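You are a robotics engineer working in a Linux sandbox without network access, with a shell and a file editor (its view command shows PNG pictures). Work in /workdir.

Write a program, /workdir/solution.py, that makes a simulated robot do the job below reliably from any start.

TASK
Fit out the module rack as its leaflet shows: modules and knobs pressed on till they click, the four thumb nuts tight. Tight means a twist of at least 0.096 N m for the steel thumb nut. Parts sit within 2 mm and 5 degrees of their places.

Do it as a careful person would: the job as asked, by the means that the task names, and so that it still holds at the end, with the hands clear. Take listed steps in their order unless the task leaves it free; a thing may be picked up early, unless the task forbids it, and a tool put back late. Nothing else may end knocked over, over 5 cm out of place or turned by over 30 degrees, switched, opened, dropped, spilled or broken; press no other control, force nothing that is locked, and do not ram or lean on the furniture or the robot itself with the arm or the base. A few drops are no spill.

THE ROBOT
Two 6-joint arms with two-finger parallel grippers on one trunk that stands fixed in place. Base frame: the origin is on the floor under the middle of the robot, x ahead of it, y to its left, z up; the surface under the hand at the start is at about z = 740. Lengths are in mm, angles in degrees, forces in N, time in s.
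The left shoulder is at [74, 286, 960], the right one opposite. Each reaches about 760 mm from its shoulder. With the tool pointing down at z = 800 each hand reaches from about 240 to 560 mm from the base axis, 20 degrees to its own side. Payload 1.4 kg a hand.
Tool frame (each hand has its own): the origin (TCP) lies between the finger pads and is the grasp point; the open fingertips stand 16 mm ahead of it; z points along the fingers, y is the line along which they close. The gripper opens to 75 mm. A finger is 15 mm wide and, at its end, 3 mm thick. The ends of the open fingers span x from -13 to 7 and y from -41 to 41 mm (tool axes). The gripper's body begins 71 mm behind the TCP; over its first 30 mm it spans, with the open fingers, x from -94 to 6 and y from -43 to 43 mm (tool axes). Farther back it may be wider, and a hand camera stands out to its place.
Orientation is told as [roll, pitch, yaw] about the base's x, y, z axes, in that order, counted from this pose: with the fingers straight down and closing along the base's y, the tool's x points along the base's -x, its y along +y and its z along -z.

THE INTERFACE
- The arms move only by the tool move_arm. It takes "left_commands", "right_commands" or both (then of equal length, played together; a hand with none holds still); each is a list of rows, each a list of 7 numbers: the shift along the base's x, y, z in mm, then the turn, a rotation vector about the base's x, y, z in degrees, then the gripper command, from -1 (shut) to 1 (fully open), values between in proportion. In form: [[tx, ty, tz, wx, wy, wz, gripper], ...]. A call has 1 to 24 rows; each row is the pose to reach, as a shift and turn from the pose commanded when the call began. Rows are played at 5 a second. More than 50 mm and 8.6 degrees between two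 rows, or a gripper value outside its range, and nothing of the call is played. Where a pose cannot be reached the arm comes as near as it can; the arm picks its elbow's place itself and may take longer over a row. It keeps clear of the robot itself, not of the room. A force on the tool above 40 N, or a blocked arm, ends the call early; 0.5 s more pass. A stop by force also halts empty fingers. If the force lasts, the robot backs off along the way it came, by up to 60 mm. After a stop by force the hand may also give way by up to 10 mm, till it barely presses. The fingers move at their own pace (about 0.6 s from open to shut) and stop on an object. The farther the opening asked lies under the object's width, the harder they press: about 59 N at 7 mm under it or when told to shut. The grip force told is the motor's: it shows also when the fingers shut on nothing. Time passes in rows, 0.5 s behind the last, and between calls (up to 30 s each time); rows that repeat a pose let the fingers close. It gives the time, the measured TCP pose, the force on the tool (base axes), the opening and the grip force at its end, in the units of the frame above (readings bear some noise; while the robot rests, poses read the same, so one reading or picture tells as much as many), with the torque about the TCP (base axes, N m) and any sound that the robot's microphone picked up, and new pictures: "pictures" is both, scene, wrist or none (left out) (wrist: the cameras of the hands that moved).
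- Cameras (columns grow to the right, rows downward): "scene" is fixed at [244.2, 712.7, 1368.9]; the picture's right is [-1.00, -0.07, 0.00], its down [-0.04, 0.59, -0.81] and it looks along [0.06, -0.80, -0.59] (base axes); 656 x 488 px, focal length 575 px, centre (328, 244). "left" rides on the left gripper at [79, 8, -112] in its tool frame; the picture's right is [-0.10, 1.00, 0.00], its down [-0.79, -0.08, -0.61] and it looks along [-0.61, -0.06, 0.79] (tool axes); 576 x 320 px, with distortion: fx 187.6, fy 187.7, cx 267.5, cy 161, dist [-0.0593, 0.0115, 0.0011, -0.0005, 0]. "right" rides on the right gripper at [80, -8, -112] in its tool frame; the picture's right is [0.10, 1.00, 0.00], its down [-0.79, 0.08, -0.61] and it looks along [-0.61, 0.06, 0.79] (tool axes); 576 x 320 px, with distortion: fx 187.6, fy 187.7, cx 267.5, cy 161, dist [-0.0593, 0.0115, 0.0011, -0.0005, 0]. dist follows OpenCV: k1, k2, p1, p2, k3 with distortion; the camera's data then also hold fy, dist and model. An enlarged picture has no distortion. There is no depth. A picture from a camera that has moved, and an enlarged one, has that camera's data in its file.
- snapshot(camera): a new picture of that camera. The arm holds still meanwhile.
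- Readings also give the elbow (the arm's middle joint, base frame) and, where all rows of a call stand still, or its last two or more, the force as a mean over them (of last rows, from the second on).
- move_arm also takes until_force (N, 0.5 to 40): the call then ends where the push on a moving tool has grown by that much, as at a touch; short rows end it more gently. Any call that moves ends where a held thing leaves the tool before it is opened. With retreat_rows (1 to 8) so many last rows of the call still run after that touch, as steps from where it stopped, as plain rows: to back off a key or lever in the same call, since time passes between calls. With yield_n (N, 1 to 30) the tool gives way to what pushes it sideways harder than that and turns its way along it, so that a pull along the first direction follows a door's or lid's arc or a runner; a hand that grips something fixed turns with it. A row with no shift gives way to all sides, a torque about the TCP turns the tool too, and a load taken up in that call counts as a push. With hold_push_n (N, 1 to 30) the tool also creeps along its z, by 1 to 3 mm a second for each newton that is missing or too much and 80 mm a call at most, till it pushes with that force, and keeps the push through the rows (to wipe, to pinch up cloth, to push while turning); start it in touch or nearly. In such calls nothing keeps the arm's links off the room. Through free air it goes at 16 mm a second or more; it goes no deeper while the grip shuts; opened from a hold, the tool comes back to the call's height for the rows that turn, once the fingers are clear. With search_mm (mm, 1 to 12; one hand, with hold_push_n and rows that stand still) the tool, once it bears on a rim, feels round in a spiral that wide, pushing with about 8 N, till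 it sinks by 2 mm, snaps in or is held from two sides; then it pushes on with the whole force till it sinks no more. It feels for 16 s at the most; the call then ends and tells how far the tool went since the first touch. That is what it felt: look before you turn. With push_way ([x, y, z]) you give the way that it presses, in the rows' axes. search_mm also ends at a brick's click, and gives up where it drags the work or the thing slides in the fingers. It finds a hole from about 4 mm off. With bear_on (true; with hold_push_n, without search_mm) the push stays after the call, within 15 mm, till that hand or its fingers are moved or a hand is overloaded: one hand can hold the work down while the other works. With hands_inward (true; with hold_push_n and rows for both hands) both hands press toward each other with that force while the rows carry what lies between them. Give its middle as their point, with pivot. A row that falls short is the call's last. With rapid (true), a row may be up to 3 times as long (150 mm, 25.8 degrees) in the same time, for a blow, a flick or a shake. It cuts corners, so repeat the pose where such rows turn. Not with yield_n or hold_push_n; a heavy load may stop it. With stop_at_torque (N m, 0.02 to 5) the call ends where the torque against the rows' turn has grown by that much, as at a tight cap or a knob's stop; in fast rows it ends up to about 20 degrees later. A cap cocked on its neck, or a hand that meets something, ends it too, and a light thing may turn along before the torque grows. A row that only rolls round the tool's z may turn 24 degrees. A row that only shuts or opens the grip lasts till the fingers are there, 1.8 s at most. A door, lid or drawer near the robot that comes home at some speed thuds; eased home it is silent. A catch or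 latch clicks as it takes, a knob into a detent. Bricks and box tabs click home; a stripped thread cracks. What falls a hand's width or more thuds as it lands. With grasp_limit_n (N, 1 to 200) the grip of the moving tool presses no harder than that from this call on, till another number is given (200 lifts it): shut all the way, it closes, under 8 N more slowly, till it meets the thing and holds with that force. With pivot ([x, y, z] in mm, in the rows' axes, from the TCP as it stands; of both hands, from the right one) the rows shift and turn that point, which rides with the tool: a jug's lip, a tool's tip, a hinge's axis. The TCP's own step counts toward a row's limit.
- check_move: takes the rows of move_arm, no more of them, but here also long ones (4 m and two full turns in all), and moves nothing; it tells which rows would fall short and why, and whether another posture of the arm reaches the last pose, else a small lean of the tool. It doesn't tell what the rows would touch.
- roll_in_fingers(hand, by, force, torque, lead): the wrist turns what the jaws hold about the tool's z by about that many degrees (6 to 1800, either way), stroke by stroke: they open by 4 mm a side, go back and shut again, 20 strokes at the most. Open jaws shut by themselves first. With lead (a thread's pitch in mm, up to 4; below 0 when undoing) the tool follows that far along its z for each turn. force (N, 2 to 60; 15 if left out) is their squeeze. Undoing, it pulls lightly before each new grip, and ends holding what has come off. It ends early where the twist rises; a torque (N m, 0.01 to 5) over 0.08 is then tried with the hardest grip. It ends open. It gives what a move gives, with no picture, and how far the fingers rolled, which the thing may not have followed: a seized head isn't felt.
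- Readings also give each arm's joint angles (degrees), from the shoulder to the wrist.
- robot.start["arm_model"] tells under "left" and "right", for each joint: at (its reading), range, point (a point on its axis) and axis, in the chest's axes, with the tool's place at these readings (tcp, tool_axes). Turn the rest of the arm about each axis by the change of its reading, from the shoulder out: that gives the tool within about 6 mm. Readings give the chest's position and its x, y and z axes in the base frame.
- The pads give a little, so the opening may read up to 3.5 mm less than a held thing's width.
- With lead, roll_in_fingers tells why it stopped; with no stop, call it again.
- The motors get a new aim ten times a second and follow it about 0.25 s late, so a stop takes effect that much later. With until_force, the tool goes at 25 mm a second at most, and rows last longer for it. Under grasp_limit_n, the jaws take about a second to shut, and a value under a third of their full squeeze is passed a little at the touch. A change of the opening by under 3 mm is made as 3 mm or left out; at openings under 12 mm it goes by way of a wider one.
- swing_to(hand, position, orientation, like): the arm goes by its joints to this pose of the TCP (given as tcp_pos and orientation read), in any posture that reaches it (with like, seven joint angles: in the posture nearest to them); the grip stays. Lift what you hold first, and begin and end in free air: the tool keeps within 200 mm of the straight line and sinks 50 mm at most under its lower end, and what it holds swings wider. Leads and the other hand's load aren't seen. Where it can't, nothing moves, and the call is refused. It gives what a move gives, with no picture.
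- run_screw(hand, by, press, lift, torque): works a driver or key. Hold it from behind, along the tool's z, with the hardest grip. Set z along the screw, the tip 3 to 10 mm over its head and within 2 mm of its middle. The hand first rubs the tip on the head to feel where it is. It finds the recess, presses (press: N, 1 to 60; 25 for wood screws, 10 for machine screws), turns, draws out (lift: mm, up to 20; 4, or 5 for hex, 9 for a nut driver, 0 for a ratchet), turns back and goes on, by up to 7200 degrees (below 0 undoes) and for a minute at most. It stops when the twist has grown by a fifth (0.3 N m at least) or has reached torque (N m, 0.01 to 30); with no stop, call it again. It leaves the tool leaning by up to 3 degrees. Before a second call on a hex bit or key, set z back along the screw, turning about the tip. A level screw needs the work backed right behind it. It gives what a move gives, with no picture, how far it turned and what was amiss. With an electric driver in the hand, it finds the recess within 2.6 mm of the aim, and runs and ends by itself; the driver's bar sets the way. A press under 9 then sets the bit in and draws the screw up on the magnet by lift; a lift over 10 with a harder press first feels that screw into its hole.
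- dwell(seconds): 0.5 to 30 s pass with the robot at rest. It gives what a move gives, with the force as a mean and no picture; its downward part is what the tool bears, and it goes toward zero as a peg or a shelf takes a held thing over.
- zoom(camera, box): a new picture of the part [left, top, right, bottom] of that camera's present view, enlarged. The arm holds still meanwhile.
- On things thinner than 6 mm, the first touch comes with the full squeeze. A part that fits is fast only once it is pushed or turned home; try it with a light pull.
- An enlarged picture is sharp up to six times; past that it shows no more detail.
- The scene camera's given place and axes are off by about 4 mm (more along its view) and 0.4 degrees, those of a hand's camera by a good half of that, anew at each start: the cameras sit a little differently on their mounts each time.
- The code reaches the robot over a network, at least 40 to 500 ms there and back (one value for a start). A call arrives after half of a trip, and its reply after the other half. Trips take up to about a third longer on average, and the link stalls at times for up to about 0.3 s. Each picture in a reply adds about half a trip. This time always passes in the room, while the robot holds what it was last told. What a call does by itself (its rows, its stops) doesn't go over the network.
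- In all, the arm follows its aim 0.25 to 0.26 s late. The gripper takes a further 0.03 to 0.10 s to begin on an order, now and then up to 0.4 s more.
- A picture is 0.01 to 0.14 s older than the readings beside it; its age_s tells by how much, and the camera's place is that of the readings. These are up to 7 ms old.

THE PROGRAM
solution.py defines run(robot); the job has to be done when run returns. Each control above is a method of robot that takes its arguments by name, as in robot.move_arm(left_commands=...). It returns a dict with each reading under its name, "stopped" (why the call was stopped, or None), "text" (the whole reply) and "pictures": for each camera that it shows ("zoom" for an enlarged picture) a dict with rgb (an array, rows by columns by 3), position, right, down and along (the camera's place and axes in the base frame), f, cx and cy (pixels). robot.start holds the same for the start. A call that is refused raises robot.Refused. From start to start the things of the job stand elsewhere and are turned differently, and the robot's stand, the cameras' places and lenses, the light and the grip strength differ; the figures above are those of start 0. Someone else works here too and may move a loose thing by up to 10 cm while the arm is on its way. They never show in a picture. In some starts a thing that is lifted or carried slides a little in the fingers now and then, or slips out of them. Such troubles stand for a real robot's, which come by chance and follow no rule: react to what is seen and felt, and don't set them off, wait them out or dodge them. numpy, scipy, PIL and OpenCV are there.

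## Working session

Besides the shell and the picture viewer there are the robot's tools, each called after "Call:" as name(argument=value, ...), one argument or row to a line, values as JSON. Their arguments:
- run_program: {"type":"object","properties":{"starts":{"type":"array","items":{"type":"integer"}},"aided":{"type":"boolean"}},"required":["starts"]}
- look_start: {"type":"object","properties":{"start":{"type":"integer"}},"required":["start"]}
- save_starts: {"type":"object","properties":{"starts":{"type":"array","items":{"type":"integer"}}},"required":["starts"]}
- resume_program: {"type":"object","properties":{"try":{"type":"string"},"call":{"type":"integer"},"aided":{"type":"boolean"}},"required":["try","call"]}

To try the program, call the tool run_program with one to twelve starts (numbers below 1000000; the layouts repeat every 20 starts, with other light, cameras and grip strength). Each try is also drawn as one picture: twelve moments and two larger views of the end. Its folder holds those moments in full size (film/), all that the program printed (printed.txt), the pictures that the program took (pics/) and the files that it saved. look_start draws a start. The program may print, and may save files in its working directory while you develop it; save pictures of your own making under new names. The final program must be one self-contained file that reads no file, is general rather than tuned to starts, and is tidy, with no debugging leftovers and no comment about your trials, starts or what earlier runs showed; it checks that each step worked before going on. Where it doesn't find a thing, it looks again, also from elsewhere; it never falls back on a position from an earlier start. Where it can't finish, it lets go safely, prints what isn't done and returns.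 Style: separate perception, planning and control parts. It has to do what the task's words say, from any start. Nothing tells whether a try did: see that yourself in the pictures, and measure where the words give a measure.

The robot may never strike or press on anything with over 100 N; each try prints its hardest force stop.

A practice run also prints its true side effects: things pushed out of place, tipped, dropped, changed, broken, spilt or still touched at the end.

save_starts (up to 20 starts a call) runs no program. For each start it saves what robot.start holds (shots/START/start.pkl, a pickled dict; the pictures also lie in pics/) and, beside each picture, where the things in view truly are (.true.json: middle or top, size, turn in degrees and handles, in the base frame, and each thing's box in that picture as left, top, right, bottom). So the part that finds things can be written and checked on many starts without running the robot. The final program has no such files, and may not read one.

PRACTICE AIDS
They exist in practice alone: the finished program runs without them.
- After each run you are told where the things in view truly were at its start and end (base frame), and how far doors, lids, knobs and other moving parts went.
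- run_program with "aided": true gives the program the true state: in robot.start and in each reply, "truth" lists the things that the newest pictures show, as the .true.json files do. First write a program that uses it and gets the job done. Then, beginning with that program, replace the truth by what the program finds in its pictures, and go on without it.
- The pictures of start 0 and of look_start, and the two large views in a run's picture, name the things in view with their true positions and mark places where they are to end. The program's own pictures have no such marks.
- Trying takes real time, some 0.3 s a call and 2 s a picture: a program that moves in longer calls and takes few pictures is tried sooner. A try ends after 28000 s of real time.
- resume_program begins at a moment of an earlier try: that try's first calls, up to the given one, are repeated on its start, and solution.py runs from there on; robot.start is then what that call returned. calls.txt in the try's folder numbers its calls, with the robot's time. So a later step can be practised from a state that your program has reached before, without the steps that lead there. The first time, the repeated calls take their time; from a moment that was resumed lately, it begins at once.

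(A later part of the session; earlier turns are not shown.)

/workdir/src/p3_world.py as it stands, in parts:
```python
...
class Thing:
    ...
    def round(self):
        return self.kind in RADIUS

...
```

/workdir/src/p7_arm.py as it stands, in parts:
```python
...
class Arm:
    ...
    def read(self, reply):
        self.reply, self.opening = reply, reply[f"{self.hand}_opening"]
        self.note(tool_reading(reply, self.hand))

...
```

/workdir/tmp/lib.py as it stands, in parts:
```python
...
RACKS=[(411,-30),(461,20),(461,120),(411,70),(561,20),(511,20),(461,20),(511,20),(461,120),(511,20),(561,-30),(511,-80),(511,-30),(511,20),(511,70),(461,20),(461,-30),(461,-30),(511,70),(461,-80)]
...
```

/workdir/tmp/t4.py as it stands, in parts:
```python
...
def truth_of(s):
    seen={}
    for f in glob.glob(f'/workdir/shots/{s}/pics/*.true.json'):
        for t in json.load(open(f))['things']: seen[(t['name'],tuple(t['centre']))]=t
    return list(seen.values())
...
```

```bash
cd /workdir && cat src/p6_plan.py src/p7_arm.py src/p8_scout.py
```

```text
# ======================================================================================================
# Planning: grasps and transfers
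# ======================================================================================================

# Where a part belongs: on which thing, its pose there, and how far above that pose the two first meet.
Seat = namedtuple("Seat", "base local entry")
# A way to pinch a thing, in its frame: the line of closing is y of axes; the fingertips stay short of the faces.
Pinch = namedtuple("Pinch", "centre axes width cost faces")
# held is the thing's pose in the tool frame; centre is the point of the thing that lies between the pads.
Grasp = namedtuple("Grasp", "cost hand tool held centre width opening")
# A grasp, and the pose to which it brings the thing: its seat if final, else a place on the board.
Move = namedtuple("Move", "cost grasp target final")

STEEPEST = np.cos(56 * DEG)         # the fingers never point farther from straight down
ROOM_COST = np.array([np.inf, 6.0, 3.0, 1.2, 0.3, 0.0])         # for no room, and for each margin of the terrain
RELEASE = {True: 9.0, False: 18.0}                              # how far the fingers open at a seat, and elsewhere


def seat_of(world, thing, colour):
    if thing.kind == "module":
        return Seat(world.rack, pose((0, SLOT_Y[colour], SEAT_Z)), 52.0)
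    if thing.kind == "nut":
        return Seat(world.rack, pose((HOLE_X, SLOT_Y[colour], SEAT_Z + PANEL_Z)), STUD_TOP - SEAT_Z - PANEL_Z)
    return Seat(world.modules[colour], pose((SHAFT_X[thing.kind], 0, KNOB_Z)), SHAFT_TOP - KNOB_Z)


def pinches(thing):
    if thing.kind == "module":
        handle = np.array([HANDLE_X, 0, PANEL_Z + 10])
        return [Pinch(handle, rots(2, k * np.pi / 2), (25.8, 7.8)[k % 2], 2.0 * (k % 2), [(-EZ, 8.7)]) for k in range(4)]
    radius, height = RADIUS[thing.kind], HEIGHT[thing.kind]
    z = 8.2 if thing.kind == "nut" else height / 2
    faces = [(-EZ, z), (EZ, height - z), (EX, radius), (-EX, radius)]
    return [Pinch(z * EZ, np.eye(3), 2 * radius, 0.0, faces),
            *(Pinch(height / 2 * EZ, rots(0, k * np.pi / 2), height, 3.0, []) for k in (-1, 1))]


def rests(thing):
    """The turns in which a thing can be set down: upright first, then on its side."""
    if thing.kind == "module":
        return rots(0, np.array([0, 1, -1]) * LYING_MODULE)
    return rots(1, np.array([0, 90, -90, 180]) * DEG)


def pinched_turns(thing, T, pinch):
    """How a thing may be turned once the pads have squared it up, and what each costs."""
    if not thing.round:
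        return T[None, :3, :3], np.zeros(1)
    across = unit(np.cross(EZ, T[:3, 2]) + 1e-3 * np.cross(T[:3, 2], EX))
    level = np.c_[np.cross(across, T[:3, 2]), across, T[:3, 2]]
    spins = np.arange(0, 360, 15) if pinch.faces else [0]
    spin, skewed = (a.ravel() for a in np.meshgrid(spins, [0, -12, 12, -24, 24]))
    return level @ rots(2, spin * DEG) @ rots(0, skewed * DEG), 1.5 * (skewed / 12) ** 2


def grasp_choices(thing, T, pinch, opening, floor):
    """Tool poses that pinch a thing which rests at T, the thing's poses in the tool, and their costs."""
    turns, costs = pinched_turns(thing, T, pinch)
    grips = pinch.axes @ tool_axes(0.0, np.arange(0, 360, 7.5) * DEG)
    axes = turns[:, None] @ grips
    i, j = np.nonzero((axes[..., 2, 2] < -STEEPEST) & (np.abs(axes[..., 2, 1]) < 0.53))
    axes, grips, centre = axes[i, j], grips[j], carry(T, pinch.centre)
    overshoot = np.full(len(axes), 11.0)           # how far the fingertips reach past the centre
    for normal, distance in [(-axes[:, 2], centre[2] - floor), *((n @ grips, d) for n, d in pinch.faces)]:
        free = distance - 1.2 - np.abs(normal[:, :2]) @ [FINGERTIP_HALF, opening / 2 + 2.5]
        overshoot = np.where(normal[:, 2] > STEEPEST, np.minimum(overshoot, free / np.maximum(normal[:, 2], 0.1)), overshoot)
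    pads = np.c_[np.full(len(axes), GRIP_POINT[0]), 0 * overshoot, FINGERTIP_Z - overshoot]
    tools = poses_of(centre - np.einsum("nij,nj->ni", axes, pads), axes)
    held = poses_of(pads - pinch.centre @ grips, grips.transpose(0, 2, 1))
    costs = pinch.cost + costs[i] + 16 * axes[:, 2, 1] ** 2 + 0.6 * np.maximum(4 - overshoot, 0)
    return tools, held, np.where(overshoot > 0, costs, np.inf)


def effort(world, hand, tools, lift):
    """What it costs an arm to come down on each of some tool poses: a stretched arm is a shaky one."""
    q, above = (world.errors[hand].rough_joints(shifted(tools, height * EZ)) for height in (0, lift))
    room = np.minimum(joint_room(q), joint_room(above)) / DEG
    cost = (np.maximum(12 - room, 0) / 6) ** 2 + (np.maximum(-q[..., 2] / DEG - 10, 0) / 25) ** 2
    return np.where(room > 2, cost, np.inf)


def crowding(world, terrain, hand, tools, opening):
    """What it costs a hand to come near other things, or near the robot's stand, at each of some tool poses."""
    mount = world.mount(hand)
    room = terrain.room(tools, hand_points(mount, opening))
    bulk = carry_all(tools, np.vstack([BODY_POINTS[::9], carry(mount, CAMERA_POINTS[::3])]))
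    from_stand = np.maximum(bulk[..., 0] - STAND_FRONT, bulk[..., 2] - STAND_TOP).min(1)
    return ROOM_COST[np.searchsorted((0, *Terrain.MARGINS), room)] + (np.maximum(32 - from_stand, 0) / 10) ** 2


def upright(T):
    return T[2, 2] > np.cos(8 * DEG)


class Planner:
    """Plans how one part gets to its seat, by way of places on the board where one grasp will not do."""

    MOVE_COST = 5.0

    def __init__(self, world, thing, seat, hand, rng, extra=()):
        self.world, self.thing, self.seat, self.hand, self.rng = world, thing, seat, hand, rng
        self.terrain = terrain_of(world, [thing], extra)
        self.aloft = pose((400, 0, 1000))
        self.own = None if thing.round else Terrain([(thing.shape, self.aloft)])
        self.places = {}

    def grasps(self, hand, T, rest, count=40):
        """The best grasps on the thing at T with which it could be set down turned by rest."""
        world, thing, found = self.world, self.thing, []
        floors = np.unique(world.floor(carry(T, thing.shape.middle) + level_shifts(20, 20)))
        for pinch, spare, floor in itertools.product(pinches(thing), (16, 9), floors):
            opening = pinch.width + spare
            tools, held, costs = grasp_choices(thing, T, pinch, opening, floor)
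            down = rest[2] @ held[:, :3, :3].transpose(0, 2, 1)
            costs = costs + effort(world, hand, tools, 26) + 1.5 * (spare < 10) + 0.7 * (hand != self.hand)
            for axes in thing.misses:
                costs += 5 * np.exp(2 * ((tools[:, :3, :3] * axes).sum((1, 2)) - 3))
            costs[(down[:, 2] > -STEEPEST) | (np.abs(down[:, 1]) > 0.1)] = np.inf
            order = np.argsort(costs)[:np.isfinite(costs).sum()]
            for chunk in np.split(order, range(120, len(order), 120)):
                if len(chunk) == 0 or (len(found) >= count and costs[chunk[0]] > found[count - 1].cost):
                    break
                total = costs[chunk] + crowding(world, self.terrain, hand, tools[chunk], opening)
                if self.own:
                    points = hand_points(world.mount(hand), opening)
                    total[self.own.room(self.aloft @ np.linalg.inv(held[chunk]), points) == 0] = np.inf
                found += [Grasp(cost, hand, tools[k], held[k], pinch.centre, pinch.width, opening)
                          for cost, k in zip(total, chunk) if np.isfinite(cost)]
                found.sort(key=lambda grasp: grasp.cost)
        return found[:count]

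    def pairings(self, grasps, targets, costs, final):
        """For each of some target poses the best move there with one of a hand's grasps; the cheapest come first."""
        if not grasps or len(targets) == 0:
            return []
        world, hand = self.world, grasps[0].hand
        tools = targets[:, None] @ np.linalg.inv([grasp.held for grasp in grasps])
        tilts = np.arcsin(-tools[..., 2, 0]) / DEG
        costs = (costs[:, None] + [grasp.cost for grasp in grasps] + ((tilts - 12) / (25 if final else 45)) ** 2
                 + effort(world, hand, tools, self.seat.entry + 14 if final else 26))
        if final and self.thing.kind == "nut":
            turned = targets[:, None] @ pose(R=rots(2, -75 * DEG)) @ np.linalg.inv(targets[:, None]) @ tools
            costs += np.minimum(effort(world, hand, turned, 0), 4)
        moves = []
        ranked = np.argsort(costs, axis=1)[:, :max(1, 300 // len(targets))]
        pairs = np.array([(t, g) for t, row in enumerate(ranked) for g in row if np.isfinite(costs[t, g])], int).reshape(-1, 2)
        widths = np.array([grasps[g].width for g in pairs[:, 1]])
        for width in np.unique(widths):
            t, g = pairs[widths == width].T
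            total = costs[t, g] + crowding(world, self.terrain, hand, tools[t, g], width + RELEASE[final])
            moves += [Move(cost, grasps[b], targets[a], final) for cost, a, b in zip(total, t, g) if np.isfinite(cost)]
        return sorted(moves, key=lambda move: move.cost)

    def to_seat(self, grasps):
        spins = np.arange(0, 360, 15) * DEG if self.thing.round else np.zeros(1)
        targets = self.world.pose(self.seat.base) @ self.seat.local @ poses_of(0.0, rots(2, spins))
        return self.pairings(grasps, targets, 0 * spins, True)

    def free_places(self, k):
        """Random poses on the board in which the thing may rest in its k-th way, and their costs."""
        if k not in self.places:
            world, shape = self.world, self.thing.shape
            T = resting(shape, rests(self.thing)[k], np.zeros(3), 0.0)
            half = np.ptp(carry(T, shape.skin), axis=0)[:2] / 2

            def footprint(spare):
                x, y = (np.linspace(-h - spare, h + spare, 2 + int((h + spare) / 5)) for h in half)
                return np.array([(a, b, 2.0) for a in x for b in y])

            spots = carry(world.pose(world.board), self.rng.uniform(-1, 1, (1500, 3)) * [*BOARD_HALF, 0])
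            frames = poses_of(spots, rots(2, self.rng.uniform(0, 2 * np.pi, len(spots))))
            frames = frames[(world.floor(carry_all(frames, footprint(8 if self.thing.round else -10))) == BOARD_Z).all(1)]
            frames = frames[self.terrain.room(frames, footprint(8)) >= Terrain.MARGINS[-1]][:300]
            costs = 1.5 * (self.terrain.room(frames, footprint(30)) < Terrain.MARGINS[-1])
            self.places[k] = frames @ T, costs + np.linalg.norm(frames[:, :2, 3] - world.pose(world.rack)[:2, 3], axis=1) / 300
        return self.places[k]

    def to_board(self, grasps, k, start):
        targets, costs = self.free_places(k)
        return self.pairings(grasps, targets, costs + np.linalg.norm(targets[:, :3, 3] - start, axis=1) / 200, False)

    def route(self, T, stops):
        """The first move of the best way from T to the seat with so many stops on the board; its cost is the whole way's."""
        turns, routes = rests(self.thing), []
        if stops == 0:
            for hand in HANDS if upright(T) else ():
                routes += self.to_seat(self.grasps(hand, T, turns[0]))[:1]
        for hand, k in itertools.product(HANDS, range(1 if stops == 1 else len(turns))) if stops else ():
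            moves = self.to_board(self.grasps(hand, T, turns[k], 24), k, T[:3, 3])
            ways = ((move, self.route(move.target, stops - 1)) for move in moves[:24:3])
            routes += itertools.islice((move._replace(cost=move.cost + self.MOVE_COST + onward.cost)
                                        for move, onward in ways if onward), 3 if stops == 1 else 1)
        return min(routes, key=lambda move: move.cost, default=None)

    def next_move(self, least_stops=0):
        best = None
        for stops in range(least_stops, 4):
            move = self.route(self.world.pose(self.thing), stops)
            if move and (best is None or move.cost < best.cost):
                best = move
            if best and (stops or best.cost < 2 * self.MOVE_COST):
                break
        return best

    def aside(self, grasps=None):
        """The best move to any free place, with one of the given grasps or of all."""
        T, moves = self.world.pose(self.thing), []
        for k, rest in enumerate(rests(self.thing)):
            for choice in [grasps] if grasps else [self.grasps(hand, T, rest) for hand in HANDS]:
                moves += [move._replace(cost=move.cost + 3 * (k > 0)) for move in self.to_board(choice, k, T[:3, 3])[:1]]
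        return min(moves, key=lambda move: move.cost, default=None)


def plan_strokes(world, nut):
    """The hand, and its tool poses round a nut in the sense of tightening, that give the longest easy stroke."""
    terrain, point, options = terrain_of(world, [nut]), carry(world.pose(nut), 9.5 * EZ), []
    for hand, tilt in itertools.product(HANDS, np.arange(8, 40, 7) * DEG):
        radial = np.arctan2(*(point - arm_base(hand))[1::-1])
        axes = tool_axes(radial + np.arange(105, -106, -15) * DEG, tilt)
        tools = poses_of(point - axes @ GRIP_POINT, axes)
        costs = effort(world, hand, tools, 22) + crowding(world, terrain, hand, tools, 2 * RADIUS["nut"] + 12)
        for first, last in itertools.combinations(range(len(tools)), 2):
            options.append((last - first - 1.5 * costs[first:last + 1].max(), hand, tools[first:last + 1]))
    worth, hand, tools = max(options, key=lambda option: option[0])
    return (hand, tools) if np.isfinite(worth) else None


# ======================================================================================================
# Control: arms and cameras
# ======================================================================================================

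class Setback(Exception):
    """A step did not work out; it may be tried anew."""


def tool_reading(reply, hand):
    turn = Rotation.from_euler("xyz", reply[f"{hand}_orientation"], degrees=True).as_matrix()
    return pose(reply[f"{hand}_tcp_pos"], turn @ TOOL_DOWN)


class Arm:
    """Moves one hand to true poses, making up for the arm's errors and for the friction in its joints."""

    FRICTION = np.array([0.3, 0.7, 0.55, 0.45, 0.45, 0.4]) * DEG     # how far a joint trails its command
    WIDEST = 75.0

    def __init__(self, robot, world, hand):
        self.robot, self.world, self.hand, self.errors = robot, world, hand, world.errors[hand]
        self.white = None
        self.grip = 1.0
        self.read(robot.start)
        self.aim = self.q.copy()            # the joint angles last commanded
        self.slack = np.zeros(6)            # the middle of the range of commands over which each joint sticks

    @property
    def q(self):
        return self.world.joints[self.hand]

    @property
    def pose(self):
        return self.world.pose(self.hand)

    def read(self, reply):
        self.reply, self.opening = reply, reply[f"{self.hand}_opening"]
        self.note(tool_reading(reply, self.hand))

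    def note(self, reading):
        q = joints_for(self.hand, reading)
        if np.isnan(q).any():
            told = np.array(self.reply[f"{self.hand}_joint angles"]) - [0, 0, 0, 90, 0, 90, 0]
            q = told[[0, 1, 3, 4, 5, 6]] * [-SIDE[self.hand], 1, 1, 1, SIDE[self.hand], -SIDE[self.hand]] * DEG
        self.world.arm_moved(self.hand, q)

    def send(self, aims, **options):
        """Plays joint commands as rows. Returns whether all were played."""
        aims = [q for a, b in zip([self.aim, *aims], aims) for q in joint_steps(self.hand, [a, b], 1.35) or [b]]
        for first in range(0, len(aims), 24):
            origin, batch = forward(self.hand, self.aim), aims[first:first + 24]
            twists = [twist_to(origin, forward(self.hand, q)) for q in batch]
            rows = [[float(v) for v in (*twist[:3], *twist[3:] / DEG, self.grip)] for twist in twists]
            self.read(self.robot.move_arm(**{f"{self.hand}_commands": rows}, **options))
            if self.reply["stopped"] or any("reach" in key for key in self.reply):
                self.aim, self.slack = self.q.copy(), np.zeros(6)
                return False
            self.aim = batch[-1]
        return True

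    def leads(self, path, share=1.0):
        """The commands that make the joints follow a path of readings in spite of their friction."""
        lead, reached, aims = self.aim - self.q, self.q, []
        for q in path:
            moves = np.abs(q - reached) > 0.03 * DEG
            needed = self.slack + self.FRICTION * np.sign(q - reached)
            lead = np.where(moves, lead + share * (needed - lead), lead)
            reached = np.where(moves, q, reached)
            aims.append(reached + lead)
        return aims

    def follow(self, path, share=1.0):
        """Goes through free air along a path of readings, and learns from how the joints trail."""
        if len(path) == 0:
            return
        before = self.q
        aims = self.leads(path, share)
        if not self.send(aims + aims[-1:]):
            raise Setback(f"the {self.hand} arm was stopped on its way")
        trail, step = self.aim - self.q, self.q - (path[-2] if len(path) > 3 else before)
        moved = (np.abs(self.q - before) > 0.08 * DEG) & (np.abs(step) > 0.08 * DEG)
        self.slack = np.clip(np.where(moved, trail - self.FRICTION * np.sign(step), self.slack),
                             trail - self.FRICTION, trail + self.FRICTION)

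    def joints_at(self, T):
        q = self.errors.joints(T, np.clip((self.errors.joints(T) - self.q) / (0.1 * DEG) + self.world.sense[self.hand], -1, 1))
        if joint_room(q) < -2 * DEG:
            raise Setback(f"the {self.hand} arm does not reach that pose")
        return q

    def points(self):
        """Points on the hand and on what it holds."""
        held = [carry(thing.local, thing.shape.skin) for thing in self.world.parts if thing.parent == self.hand]
        return np.vstack([hand_points(self.world.mount(self.hand), max(self.opening, self.width())), *held])

    def width(self):
        return (self.grip + 1) / 2 * self.WIDEST

    def travel(self, goal):
        """Goes to these readings over everything in the way."""
        self.follow(plan_way(self.errors, terrain_of(self.world), self.q, goal, self.points()))

    def park(self):
        goal = PARKED * [SIDE[self.hand], 1, 1, 1, 1, 1]
        if np.abs(goal - self.q).max() > 5 * DEG:
            self.travel(goal)

    def line_to(self, T, pace=10.0):
        """Readings along the straight line to a true pose, pace mm a row."""
        start = self.pose
        twist = twist_to(start, T)
        count = int(np.ceil(max(np.linalg.norm(twist[:3]) / pace, np.linalg.norm(twist[3:]) / (3 * DEG), 1)))
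        return [self.joints_at(nudged(start, twist * k / count)) for k in range(1, count + 1)]

    def miss(self, T):
        """How far the tool is from a pose, a degree counting as a mm."""
        twist = twist_to(self.pose, T)
        return np.linalg.norm(np.r_[twist[:3], twist[3:] / DEG])

    def settle(self, T, within=0.6, tries=6):
        for _ in range(tries):
            if self.miss(T) < within:
                break
            self.follow(self.line_to(T), share=0.85)

    def open_to(self, width):
        self.grip = float(np.clip(2 * width / self.WIDEST - 1, -1, 1))

    def snapshot(self):
        data = self.robot.snapshot(camera=self.hand)["pictures"][self.hand]
        if self.white is None:
            self.white = white_of(data["rgb"])
        return self.take_in(data)

    def zoom(self, towards, times):
        """An enlarged picture round a direction, given as tangents of angles from the camera's axis."""
        lens = self.robot.start["pictures"][self.hand]
        size = np.array(lens["rgb"].shape[1::-1])
        half = size / (2 * times)
        middle = np.clip([lens["cx"], lens["cy"]] + lens["f"] * towards * (1 - 0.05 * min(towards @ towards, 2)),
                         half, size - half)
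        box = [int(v) for v in (*middle - half, *middle + half)]
        return self.take_in(self.robot.zoom(camera=self.hand, box=box)["pictures"]["zoom"])

    def take_in(self, data):
        self.note(camera_pose(data) @ inverse(self.world.mounts[self.hand]))
        picture = Picture(data, self.white)
        picture.T, picture.hand = self.world.camera(self.hand), (hand_shape(self.opening), self.pose)
        return picture


# ======================================================================================================
# Control: looking for things
# ======================================================================================================

class Scout:
    """Leads the hands' cameras to where they find the things, and keeps the estimates fresh."""

    LOCK_ON = [(370, 90, -15, 12), (400, 170, -40, 15), (330, 20, -35, 18), (420, 120, 15, 15)]     # x, y, yaw, tilt

    def __init__(self, world, arms):
        self.world, self.arms = world, arms
        self.rng = np.random.default_rng(0)
        self.album = []                 # the pictures of the present search

    def use(self, hand):
        """Clears the bench of the other arm."""
        for other, arm in self.arms.items():
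            if other != hand:
                arm.park()
        return self.arms[hand]

    def observe(self, arm, picture):
        return self.world.observe(picture, arm.hand, arm.opening)

    def look(self, arm, point, times):
        """Takes in an enlarged picture round a point; returns it, and how well the things in it matched."""
        local = carry(inverse(self.world.camera(arm.hand)), point)
        picture = arm.zoom(local[:2] / local[2], times)
        return picture, self.observe(arm, picture)

    def look_at(self, arm, thing, times):
        return self.look(arm, carry(self.world.pose(thing), thing.shape.middle), times)[1].get(thing, 0.0)

    def viewpoints(self, hand, centre, low, high, count=2500):
        return Viewpoints(self.world, terrain_of(self.world), hand, centre + low, centre + high, count, self.rng)

    def lock_on(self, arm):
        """Finds the rack in a wide picture, which ties this arm's readings to the room."""
        world, side = self.world, SIDE[arm.hand]
        arm.open_to(LOOKING_WIDTH)
        for x, y, yaw, tilt in self.LOCK_ON:
            arm.travel(arm.errors.joints(pose((x, y * side, 1010), tool_axes(yaw * side * DEG, tilt * DEG))))
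            wide = arm.snapshot()
            fit = find_rack(world, wide)
            if fit and fit.score > 0.57:
                break
        else:
            raise Setback("the rack is not to be seen")
        if not world.rack.found:
            level = pose((*fit.T[:2, 3], BOARD_Z), rots(2, np.arctan2(fit.T[1, 0], fit.T[0, 0])))
            world.put(world.rack, level, spread((60, 60, 0.1), (0.05, 0.05, 10)))
        world.seen_at(arm.hand, world.rack, inverse(wide.T) @ fit.T, 4 * fit.covariance + spread(1, 0.3))
        self.observe(arm, wide)
        if not world.board.found:
            guess = world.pose(world.rack) @ pose((-60, 0, 0))
            level = best_guesses(world.board.shape, [guess], world.solids(), [wide], 40, 1)[0]
            world.put(world.board, level, spread((5, 5, 0.1), (0.05, 0.05, 1)))
        self.album.append(self.look(arm, world.pose(world.rack)[:3, 3] - 30 * EX, 2)[0])

    def calibrate(self, arm, count):
        """Looks at the rack from those postures in which the arm's errors are least known."""
        world, centre = self.world, self.world.pose(self.world.rack)[:3, 3]
        views = self.viewpoints(arm.hand, centre, [-260, -300, 190], [120, 300, 330])
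        poses = views.poses[views.worth(centre[None] + 70 * EZ, CLOSE_WINDOW)[:, 0] > 0.35][:150]
        joints = arm.errors.rough_joints(poses)
        for _ in range(count):
            rates = [lever(centre - T[:3, 3]) @ arm.errors.rate(q, 0.0) for q, T in zip(joints, poses)]
            shared = np.zeros((6, len(world.P)))
            doubts = []
            for rate in rates:
                shared[:, world.arm_slot[arm.hand]] = rate
                relative = (shared - world.rate(world.rack)) * np.repeat([1, 150], 3)[:, None]
                doubts.append(np.trace(relative @ world.P @ relative.T))
            arm.travel(arm.joints_at(poses[np.argmax(doubts)]))
            self.observe(arm, arm.snapshot())
            self.album.append(self.look(arm, centre + 30 * EZ, 2)[0])
```

```bash
cd /workdir && cat tmp/pl.py tmp/lib.py tmp/dev.py tmp/ex.py; ls tmp | head -100
```

```text
exec(open('/workdir/tmp/t4.py').read().split("if __name__")[0])
def true_world(s,variant=0):
    st=pickle.load(open(f'/workdir/shots/{s}/start.pkl','rb'))
    w=World({h:inverse(readpose(st,h))@camera_pose(st['pictures'][h]) for h in HANDS})
    for h in HANDS: w.arm_moved(h,PARKED*[SIDE[h],1,1,1,1,1])
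    c=np.eye(6)*1e-4; w.put(w.rack,pose((*RACKS[s],750)),c); w.put(w.board,pose((RACKS[s][0]-60,RACKS[s][1],750)),c); nuts=iter(w.nuts)
    for t in truth_of(s):
        n=t['name'].split()
        if n[-1]=='module': th=w.modules[n[0]]; R=rots(2,(t['yaw']+90)*DEG)@rots(0,-t['tilt']*DEG)
        elif n[-1] in('knob','nut'):
            th=next(nuts) if n[-1]=='nut' else [k for k in w.knobs if (k.kind,k.colour)==(n[0],n[1])][0]
            yaw=t['yaw']+90*variant
            if 20<t['tilt']<60: yaw=(-90 if abs(t['centre'][0]-RACKS[s][0]+225)<15 else 0)
            R=rots(2,yaw*DEG)@rots(0,t['tilt']*DEG)
        else: continue
        T=pose(np.array(t['centre'])-R@th.shape.middle,R); w.put(th,T,c)
    return w
def desc(m):
    g=m.grasp; R=g.tool[:3,:3]; T=m.target@inverse(g.held)
    return f"{g.hand[0]}{m.cost:.0f}(t{np.arcsin(-R[2,0])/DEG:.0f} r{np.arcsin(R[2,1])/DEG:.0f} w{g.width:.0f}+{g.opening-g.width:.0f}>t{np.arcsin(-T[2,0])/DEG:.0f}{'' if m.final else ' @%d,%d'%tuple(m.target[:2,3])+('U' if upright(m.target) else 'L')})"
if __name__=='__main__':
  for s in map(int,sys.argv[2:]):
    w=true_world(s,int(sys.argv[1])); rng=np.random.default_rng(0); hand='left'; t0=time.time(); out=[]; n=0
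    jobs=[(w.modules[c],c) for c in COLOURS]+list(zip(sorted(w.nuts,key=lambda n:-w.pose(n)[1,3] if n.found else 0),COLOURS))+[(k,k.colour) for k in w.knobs]
    for th,c in jobs:
        if not th.found: out.append(f'{th}:unknown'); continue
        seat=seat_of(w,th,c); d=[]; p0=w.middle(th)
        if not seat.base.found or (seat.base is not w.rack and not seat.base.fitted): continue
        for k in range(4):
            m=Planner(w,th,seat,hand,rng).next_move()
            if m is None: d.append('NONE'); break
            d.append(desc(m)); hand=m.grasp.hand; n+=1
            if m.final: w.put(th,seat.local,np.eye(6),seat.base); th.fitted=True; break
            w.put(th,m.target,np.eye(6))
        if th.kind=='nut' and th.fitted:
            r=plan_strokes(w,th)
            if r is None or len(r[1])<11: d.append('strokes %s'%(r and len(r[1])))
        if len(d)>1 or m is None or m.cost>6: out.append(f'{th}{p0.round().astype(int)}: '+' '.join(d))
    print(s,RACKS[s],'moves',n,'cpu %.0f'%(time.time()-t0)); print('\n'.join('    '+o for o in out),flush=True)
import sys,glob,pickle,json,os,time
for f in sorted(glob.glob('/workdir/src/p[0-9]*.py')): exec(compile(open(f).read(),f,'exec'))
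np.set_printoptions(precision=2,suppress=True,linewidth=200)
D6=np.array([1,1,1,57.3,57.3,57.3])
def readpose(r,h): return pose(r[h+'_tcp_pos'],Rotation.from_euler('xyz',r[h+'_orientation'],degrees=True).as_matrix()@TOOL_DOWN)
def load(run):
    L=pickle.load(open(run+'/log.pkl','rb')); files=sorted(glob.glob(run+'/pics/*.png')); files=[f for f in files if '/000_' not in f]
    out=[]; k=0; last=L[0][2]
    for i,(name,kw,r,*rest) in enumerate(L[1:]):
        if 'left_tcp_pos' in r: last=r
        for c,p in r.get('pictures',{}).items():
            out.append(dict(cam=kw['camera'],zoom=name=='zoom',data=p,file=files[k],read=last,i=i+1)); k+=1
    return L,out
def pdata(e): return dict(e['data'],rgb=cv2.imread(e['file'])[:,:,::-1])
def draw(p,solids,wanted,sc=1,reach=3,gain=1):
    E=Edges(p,solids,wanted).search(reach); im=np.clip(p.image[:,:,::-1]*gain,0,255).astype(np.uint8); im=cv2.resize(im,None,fx=sc,fy=sc,interpolation=cv2.INTER_CUBIC)
    miss,w,_=E.compare([T for _,T in solids],1.0)
    for px,ww in zip(E.pixels,w):
        cv2.circle(im,tuple(np.round(((px+.5)*sc-.5)*16).astype(int)),16,(0,255,0) if ww>.4 else (255,0,255),-1,cv2.LINE_AA,4)
    return im
def montage(ims,cols,path='/workdir/tmp/a.png'):
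    H=max(i.shape[0] for i in ims); W=max(i.shape[1] for i in ims); ims=[np.pad(i,((0,H-i.shape[0]),(0,W-i.shape[1]),(0,0))) for i in ims]
    while len(ims)%cols: ims.append(0*ims[0])
    cv2.imwrite(path,np.vstack([np.hstack(ims[i:i+cols]) for i in range(0,len(ims),cols)]))
RACKS=[(411,-30),(461,20),(461,120),(411,70),(561,20),(511,20),(461,20),(511,20),(461,120),(511,20),(561,-30),(511,-80),(511,-30),(511,20),(511,70),(461,20),(461,-30),(461,-30),(511,70),(461,-80)]
class Replay:
    """feeds logged pictures to a fresh World"""
    def __init__(s,run):
        s.L,s.P=load(run); st=s.L[0][2]
        s.world=World({h:inverse(readpose(st,h))@camera_pose(st['pictures'][h]) for h in HANDS}); s.white={}; s.at=0
    def pictures(s):
        for e in s.P:
            h=e['cam']
            if h=='scene': continue
            for name,kw,r,_ in s.L[s.at:e['i']]:
                for k in HANDS:
                    if k+'_tcp_pos' in r:
                        q=joints_for(k,readpose(r,k))
                        if np.isfinite(q).all(): s.world.arm_moved(k,q)
            s.at=e['i']; d=pdata(e)
            if h not in s.white: s.white[h]=white_of(d['rgb'])
            s.world.arm_moved(h,joints_for(h,camera_pose(d)@inverse(s.world.mounts[h])))
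            p=Picture(d,s.white[h]); op=e['read'][h+'_opening']; p.T=s.world.camera(h); p.hand=(hand_shape(op),s.world.pose(h))
            yield e,h,op,p


# ---- development harness ----
import pickle, time, traceback
np.set_printoptions(precision=1, suppress=True, linewidth=200)
D6 = np.array([1, 1, 1, 57.3, 57.3, 57.3])
SPY = []
def log(*a):
    with open('trace.txt', 'a') as f: print('[%d]' % (len(SPY[0].log) - 1), *[('%.2f' % x if isinstance(x, (float, np.floating)) else x) for x in a], file=f)
class Spy:
    def __init__(s, robot):
        s._r = robot; s.start = robot.start; s.Refused = robot.Refused; s.log = [('start', {}, s.strip(robot.start), None)]; SPY[:] = [s]
    def strip(s, r):
        d = {k: v for k, v in r.items() if k != 'pictures'}
        d['pictures'] = {c: {k: v for k, v in p.items() if k != 'rgb'} for c, p in r.get('pictures', {}).items()}
        return d
    def __getattr__(s, name):
        def call(**kw):
            r = getattr(s._r, name)(**kw); s.log.append((name, kw, s.strip(r), {}))
            return r
        return call
    def save(s): pickle.dump(s.log, open('log.pkl', 'wb'))
def extras(r):
    usual = ('tcp_pos','orientation','contact_force','moment','opening','grip_force','joint angles','elbow','chest','clock','text','truth','pictures','allow a turn','mean force')
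    return {k: v for k, v in r.items() if v is not None and not any(u in k for u in usual)}
def status(arm):
    r = arm.reply; h = arm.hand
    return f"F{np.array(r[h+'_contact_force'])} M{np.array(r[h+'_moment'])} op {r[h+'_opening']} {extras(r) or ''}"
def overlay(world, p, name):
    solids = world.solids() + [p.hand]; E = Edges(p, solids, range(len(solids))).search(3)
    im = np.ascontiguousarray(np.clip(p.image[:, :, ::-1] * 1.3, 0, 255).astype(np.uint8)); miss, w, _ = E.compare([T for _, T in solids], 1.0)
    for px, ww in zip(E.pixels, w): cv2.circle(im, tuple(int(v) for v in np.round(px * 16)), 14, (0, 255, 0) if ww > .4 else (255, 0, 255), -1, cv2.LINE_AA, 4)
    cv2.imwrite(name, im, [cv2.IMWRITE_JPEG_QUALITY, 88])
_observe = World.observe
def observe_logged(self, picture, hand, opening):
    before = self.camera(hand); sc = _observe(self, picture, hand, opening)
    log('  see', hand[0], 'f%.0f' % picture.f, 'cam', twist_to(before, picture.T) * D6, ' '.join(''.join(w[0] for w in str(t).split()) + '%.2f' % v for t, v in sc.items()))
    overlay(self, picture, 'o%04d.jpg' % (len(SPY[0].log) - 1))
    return sc
World.observe = observe_logged
def truth_place(robot, world, name, k=0):
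    ts=[t for t in robot.start['truth'] if t['name']==name]
    return np.array(ts[k]['centre'])
def setup(robot, hands=HANDS):
    spy=Spy(robot)
    world=World({h:inverse(tool_reading(robot.start,h))@camera_pose(robot.start['pictures'][h]) for h in HANDS})
    arms={h:Arm(spy,world,h) for h in HANDS}; scout=Scout(world,arms)
    for h in hands:
        arm=scout.use(h); scout.lock_on(arm); scout.calibrate(arm,3)
        if h==hands[0]: world.anchor(world.board)
    return spy,world,arms,scout
def close_find(scout, arm, things, place, span):
    world=scout.world
    V=scout.viewpoints(arm.hand,place,[-200,-200,170],[200,200,260]); w=V.worth(place[None]+[0,0,45],CLOSE_WINDOW)[:,0]
    arm.travel(arm.joints_at(V.poses[np.argmax(w)]))
    pics=[scout.look(arm,place,2)[0]]
    if things[0].kind!='module': pics=[scout.look(arm,place,4)[0]]
    v=Verdict(world,things,place,pics,span); log('verdict',v.thing,v.score,v.lead,v.fit.T[:3,3])
    world.put(v.thing,v.fit.T,v.fit.covariance+spread((1.5,1.5,0),(0,0,.5)))
    return v.thing

def go(arm,T,pace=10,tries=0,within=.6):
    arm.follow(arm.line_to(T,pace)); e=[arm.miss(T)]
    for _ in range(tries):
        if e[-1]<within: break
        arm.follow(arm.line_to(T),share=.5); e.append(arm.miss(T))
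    log('go',np.array(e),twist_to(T,arm.pose)*D6)
def hold(arm,n=3,**o):
    arm.send([arm.aim]*n,**o); log('hold',status(arm))
def resync(arm,T):
    q=arm.joints_at(T); R=forward(arm.hand,q)
    r=arm.robot.swing_to(hand=arm.hand,position=[float(v) for v in R[:3,3]],orientation=[float(v) for v in Rotation.from_matrix(R[:3,:3]@TOOL_DOWN.T).as_euler('xyz',degrees=True)],like=arm.reply[arm.hand+'_joint angles'])
    arm.read(r); arm.aim=q; arm.slack=np.zeros(6); log('swing',twist_to(T,arm.pose)*D6,status(arm))
def raw(arm,rows,**o):
    t=arm.reply['clock']; arm.read(arm.robot.move_arm(**{arm.hand+'_commands':[[float(v) for v in r]+[arm.grip] for r in rows]},**o)); log('raw %.1fs'%(arm.reply['clock']-t),o,status(arm))
def pick(scout,arm,thing,G,width,spare):
    world=scout.world; goal=lambda: world.pose(thing)@G; z=2 if thing.kind=='module' else 4
    arm.open_to(width+spare); arm.travel(arm.joints_at(shifted(goal(),60*EZ)))
    scout.look_at(arm,thing,2)
    go(arm,shifted(goal(),22*EZ)); scout.look_at(arm,thing,z)
    go(arm,goal(),pace=6,tries=4,within=2); scout.look_at(arm,thing,z)
    arm.open_to(0); hold(arm,5)
    world.hand_over(thing,arm.hand); world.loosen(thing,spread((.7,1.5,.15),1,thing.local[:3,:3]@thing.shape.middle))
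    go(arm,shifted(arm.pose,40*EZ)); scout.look_at(arm,thing,z); log('inhand',twist_to(inverse(G),thing.local)*D6)
def bring(scout,arm,thing,target,height,z):
    world=scout.world; goal=lambda h: shifted(target(),h*EZ)@inverse(thing.local)
    arm.travel(arm.joints_at(goal(height+25)))
    world.loosen(thing,spread(.15,.3)); scout.look_at(arm,thing,2)
    go(arm,goal(height+10),pace=6); scout.look_at(arm,thing,z)
    go(arm,goal(height)); scout.look_at(arm,thing,z)
    return goal
STILL=[[0]*6]

STIFF=np.array([80,80,80,10,10,10])*1000.
def press(arm,T,point,F,rows=3):
    q=arm.errors.joints(T); Jp=lever(point-T[:3,3])@jacobian(arm.hand,q); goal=q+arm.slack+Jp[:3].T@(-F*EZ)/STIFF
    arm.send(list(np.linspace(arm.aim,goal,rows+1)[1:])+[goal])
def peck(arm,goal,off,up,down,rel):
    top=shifted(goal(up),(*off,0)); arm.follow(arm.line_to(top,4)); a=rel()
    slack=arm.slack.copy(); arm.follow(arm.line_to(shifted(goal(-down),(*off,0)),2.5)); arm.slack=slack
    return a,rel()
D.json
a.png
b.png
cal.pkl
cal1.py
cal2.py
cal3.py
cal4.pkl
cal4.py
cal5.py
cal6.py
cal7.py
dev.py
e1.py
e2.py
e3.py
e4.py
ex.py
fr.py
kin0.py
kq.py
last.py
lib.py
m.png
m0.png
m1.png
m2.png
m3.png
m4.png
meas.py
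mm.py
mont.py
o1.txt
o2.txt
ortho.py
pk.png
pk.py
pk2.py
pl.py
plot.py
t1.py
t2.py
t3.py
t4.py
t5.py
```

View /workdir/start0/pics/000_scene.png

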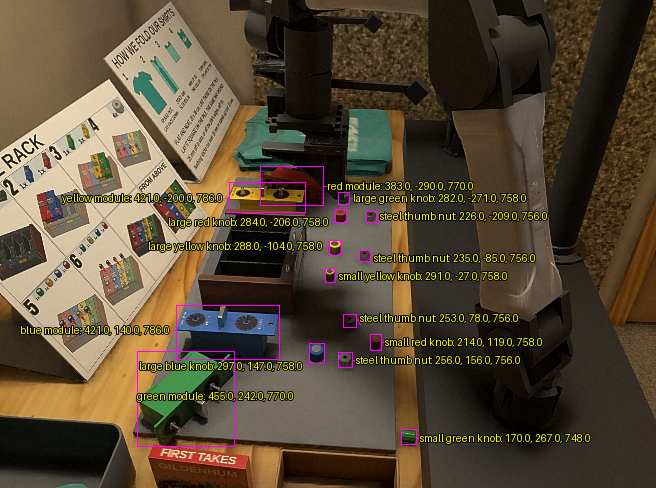

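```bash
cd /workdir && export OPENBLAS_NUM_THREADS=1 && cat tmp/t4.py | head -60; cat > tmp/q1.py <<'E'
exec(open('/workdir/tmp/pl.py').read().split("if __name__=='__main__':\n  for s")[0])
for s in range(20):
    print(s,RACKS[s],end=': ')
    for t in truth_of(s):
        if t['name'].endswith('module'): print(t['name'][0],np.round(t['centre']).astype(int)[:2]-RACKS[s],'t%d y%d'%(t['tilt'],t['yaw']),end=' | ')
    print()
E
python3 tmp/q1.py
```

```text
exec(open('/workdir/tmp/lib.py').read())
def truth_of(s):
    seen={}
    for f in glob.glob(f'/workdir/shots/{s}/pics/*.true.json'):
        for t in json.load(open(f))['things']: seen[(t['name'],tuple(t['centre']))]=t
    return list(seen.values())
def nearest(world,s,p):
    p=carry(pose((*RACKS[s],750))@inverse(world.pose(world.rack)),p); T=truth_of(s)
    t=min(T,key=lambda t:np.linalg.norm(t['centre']-p)); return f"{t['name']} t{t['tilt']} d{np.linalg.norm(t['centre']-p):.1f}"
if __name__=='__main__':
  run=sys.argv[1]; s=int(run.split('start')[1])%20
  R=Replay(run); world=R.world; ims=[]; album=[]
  for e,h,op,p in R.pictures():
    if not e['zoom']:
        fit=find_rack(world,p)
        if not world.rack.found: world.put(world.rack, pose((*fit.T[:2,3], BOARD_Z), rots(2, np.arctan2(fit.T[1,0],fit.T[0,0]))), spread((60,60,0.1),(0.05,0.05,10)))
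        world.seen_at(h, world.rack, inverse(p.T)@fit.T, 4*fit.covariance+spread(1,.3))
    world.observe(p,h,op-2.5)
    if not world.board.found: world.put(world.board, best_guesses(world.board.shape,[world.pose(world.rack)@pose((-60,0,0))],world.solids(),[p],50,1)[0], spread((5,5,.1),(.05,.05,1)))
    album.append(p)
    if len(album)==2: world.anchor(world.board); album=album[1:]+[p]
  t0=time.time()
  for c,m in world.modules.items():
    spots=sorted((sp for p in album[:1]+album[9:11] for sp in module_spots(world,p,c)),key=lambda s:-s[0])
    for a,place in spots[:1]:
        v=Verdict(world,[m],place,album,35); print(c,int(a),len(v.views),'%.2f %.2f'%(v.score,v.lead),nearest(world,s,carry(v.fit.T,[0,0,36.5])),'%.1f'%(time.time()-t0))
        world.put(m,v.fit.T,v.fit.covariance)
  spots=sorted((sp for p in album if p.f>200 for sp in small_spots(world,p)),key=lambda s:-s[0]); done=[]; print(len(spots),time.time()-t0)
  for a,place,colours in spots:
    if any(np.linalg.norm(place-d)<12 for d in done): continue
    done.append(place)
    v=Verdict(world,[k for k in world.knobs if k.colour in colours]+world.nuts[:1],place,album,6)
    if v.score: print('%.2f'%a,colours,len(v.views),v.thing,'t%.0f %.2f %.2f'%(np.degrees(np.arccos(v.fit.T[2,2])),v.score,v.lead),'|',nearest(world,s,carry(v.fit.T,v.thing.shape.middle)))
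  print(time.time()-t0)
0 (411, -30): r [ -28 -260] t88 y-109 | b [ 10 170] t0 y-90 | y [  10 -170] t0 y-90 | g [ 44 272] t88 y-28 | 
1 (461, 20): r [  10 -245] t0 y-90 | b [ 10 170] t0 y-90 | y [  10 -170] t0 y-90 | g [ 10 245] t0 y-90 | 
2 (461, 120): r [  10 -245] t0 y-90 | b [ 10 170] t0 y-90 | y [   0 -155] t88 y87 | g [-29 290] t88 y-64 | 
3 (411, 70): r [  62 -270] t88 y-91 | b [ 10 170] t0 y-90 | y [  10 -170] t0 y-90 | g [-107  253] t88 y5 | 
4 (561, 20): r [  10 -245] t0 y-90 | b [ 10 170] t0 y-90 | y [  10 -170] t0 y-90 | g [-43 239] t88 y104 | 
5 (511, 20): r [  10 -245] t0 y-90 | b [ 10 170] t0 y-90 | y [  10 -170] t0 y-90 | g [-92 256] t88 y98 | 
6 (461, 20): r [ -62 -274] t88 y-96 | b [  8 196] t88 y22 | y [  10 -170] t0 y-90 | g [-104  270] t88 y-174 | 
7 (511, 20): r [ -19 -240] t88 y90 | b [ 43 156] t88 y-106 | y [  10 -170] t0 y-90 | g [-73 260] t88 y-91 | 
8 (461, 120): r [  10 -245] t0 y-90 | b [ 10 170] t0 y-90 | y [ -71 -173] t88 y-92 | g [-61 253] t88 y-83 | 
9 (511, 20): r [  10 -245] t0 y-90 | b [ 10 170] t0 y-90 | y [  10 -170] t0 y-90 | g [ 34 271] t88 y-178 | 
10 (561, -30): r [  10 -245] t0 y-90 | b [ 10 170] t0 y-90 | y [  10 -170] t0 y-90 | g [-59 266] t88 y92 | 
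11 (511, -80): r [  10 -245] t0 y-90 | b [ 10 170] t0 y-90 | y [   2 -143] t88 y85 | g [ 57 258] t88 y54 | 
12 (511, -30): r [  90 -272] t88 y74 | b [ 10 170] t0 y-90 | y [  27 -136] t88 y-83 | g [ 14 280] t88 y151 | 
13 (511, 20): r [  10 -245] t0 y-90 | b [ 10 170] t0 y-90 | y [  32 -147] t88 y92 | g [108 281] t85 y-11 | 
14 (511, 70): r [  10 -245] t0 y-90 | b [ 38 164] t88 y78 | y [  10 -170] t0 y-90 | g [ -8 294] t88 y-72 | 
15 (461, 20): r [  61 -249] t88 y-84 | b [-26 144] t88 y-87 | y [  10 -170] t0 y-90 | g [ 17 284] t88 y-75 | 
16 (461, -30): r [  10 -287] t88 y-91 | b [ 45 171] t88 y-93 | y [  10 -170] t0 y-90 | g [ -5 249] t88 y100 | 
17 (461, -30): r [-100 -211] t88 y169 | b [ 10 170] t0 y-90 | y [  10 -170] t0 y-90 | g [ 10 245] t0 y-90 | 
18 (511, 70): r [ 102 -228] t90 y3 | b [-13 147] t88 y-91 | y [  -8 -161] t88 y-68 | g [ 26 268] t88 y-81 | 
19 (461, -80): r [  74 -284] t88 y-87 | b [ 10 170] t0 y-90 | y [  10 -170] t0 y-90 | g [ 10 245] t0 y-90 | 
```

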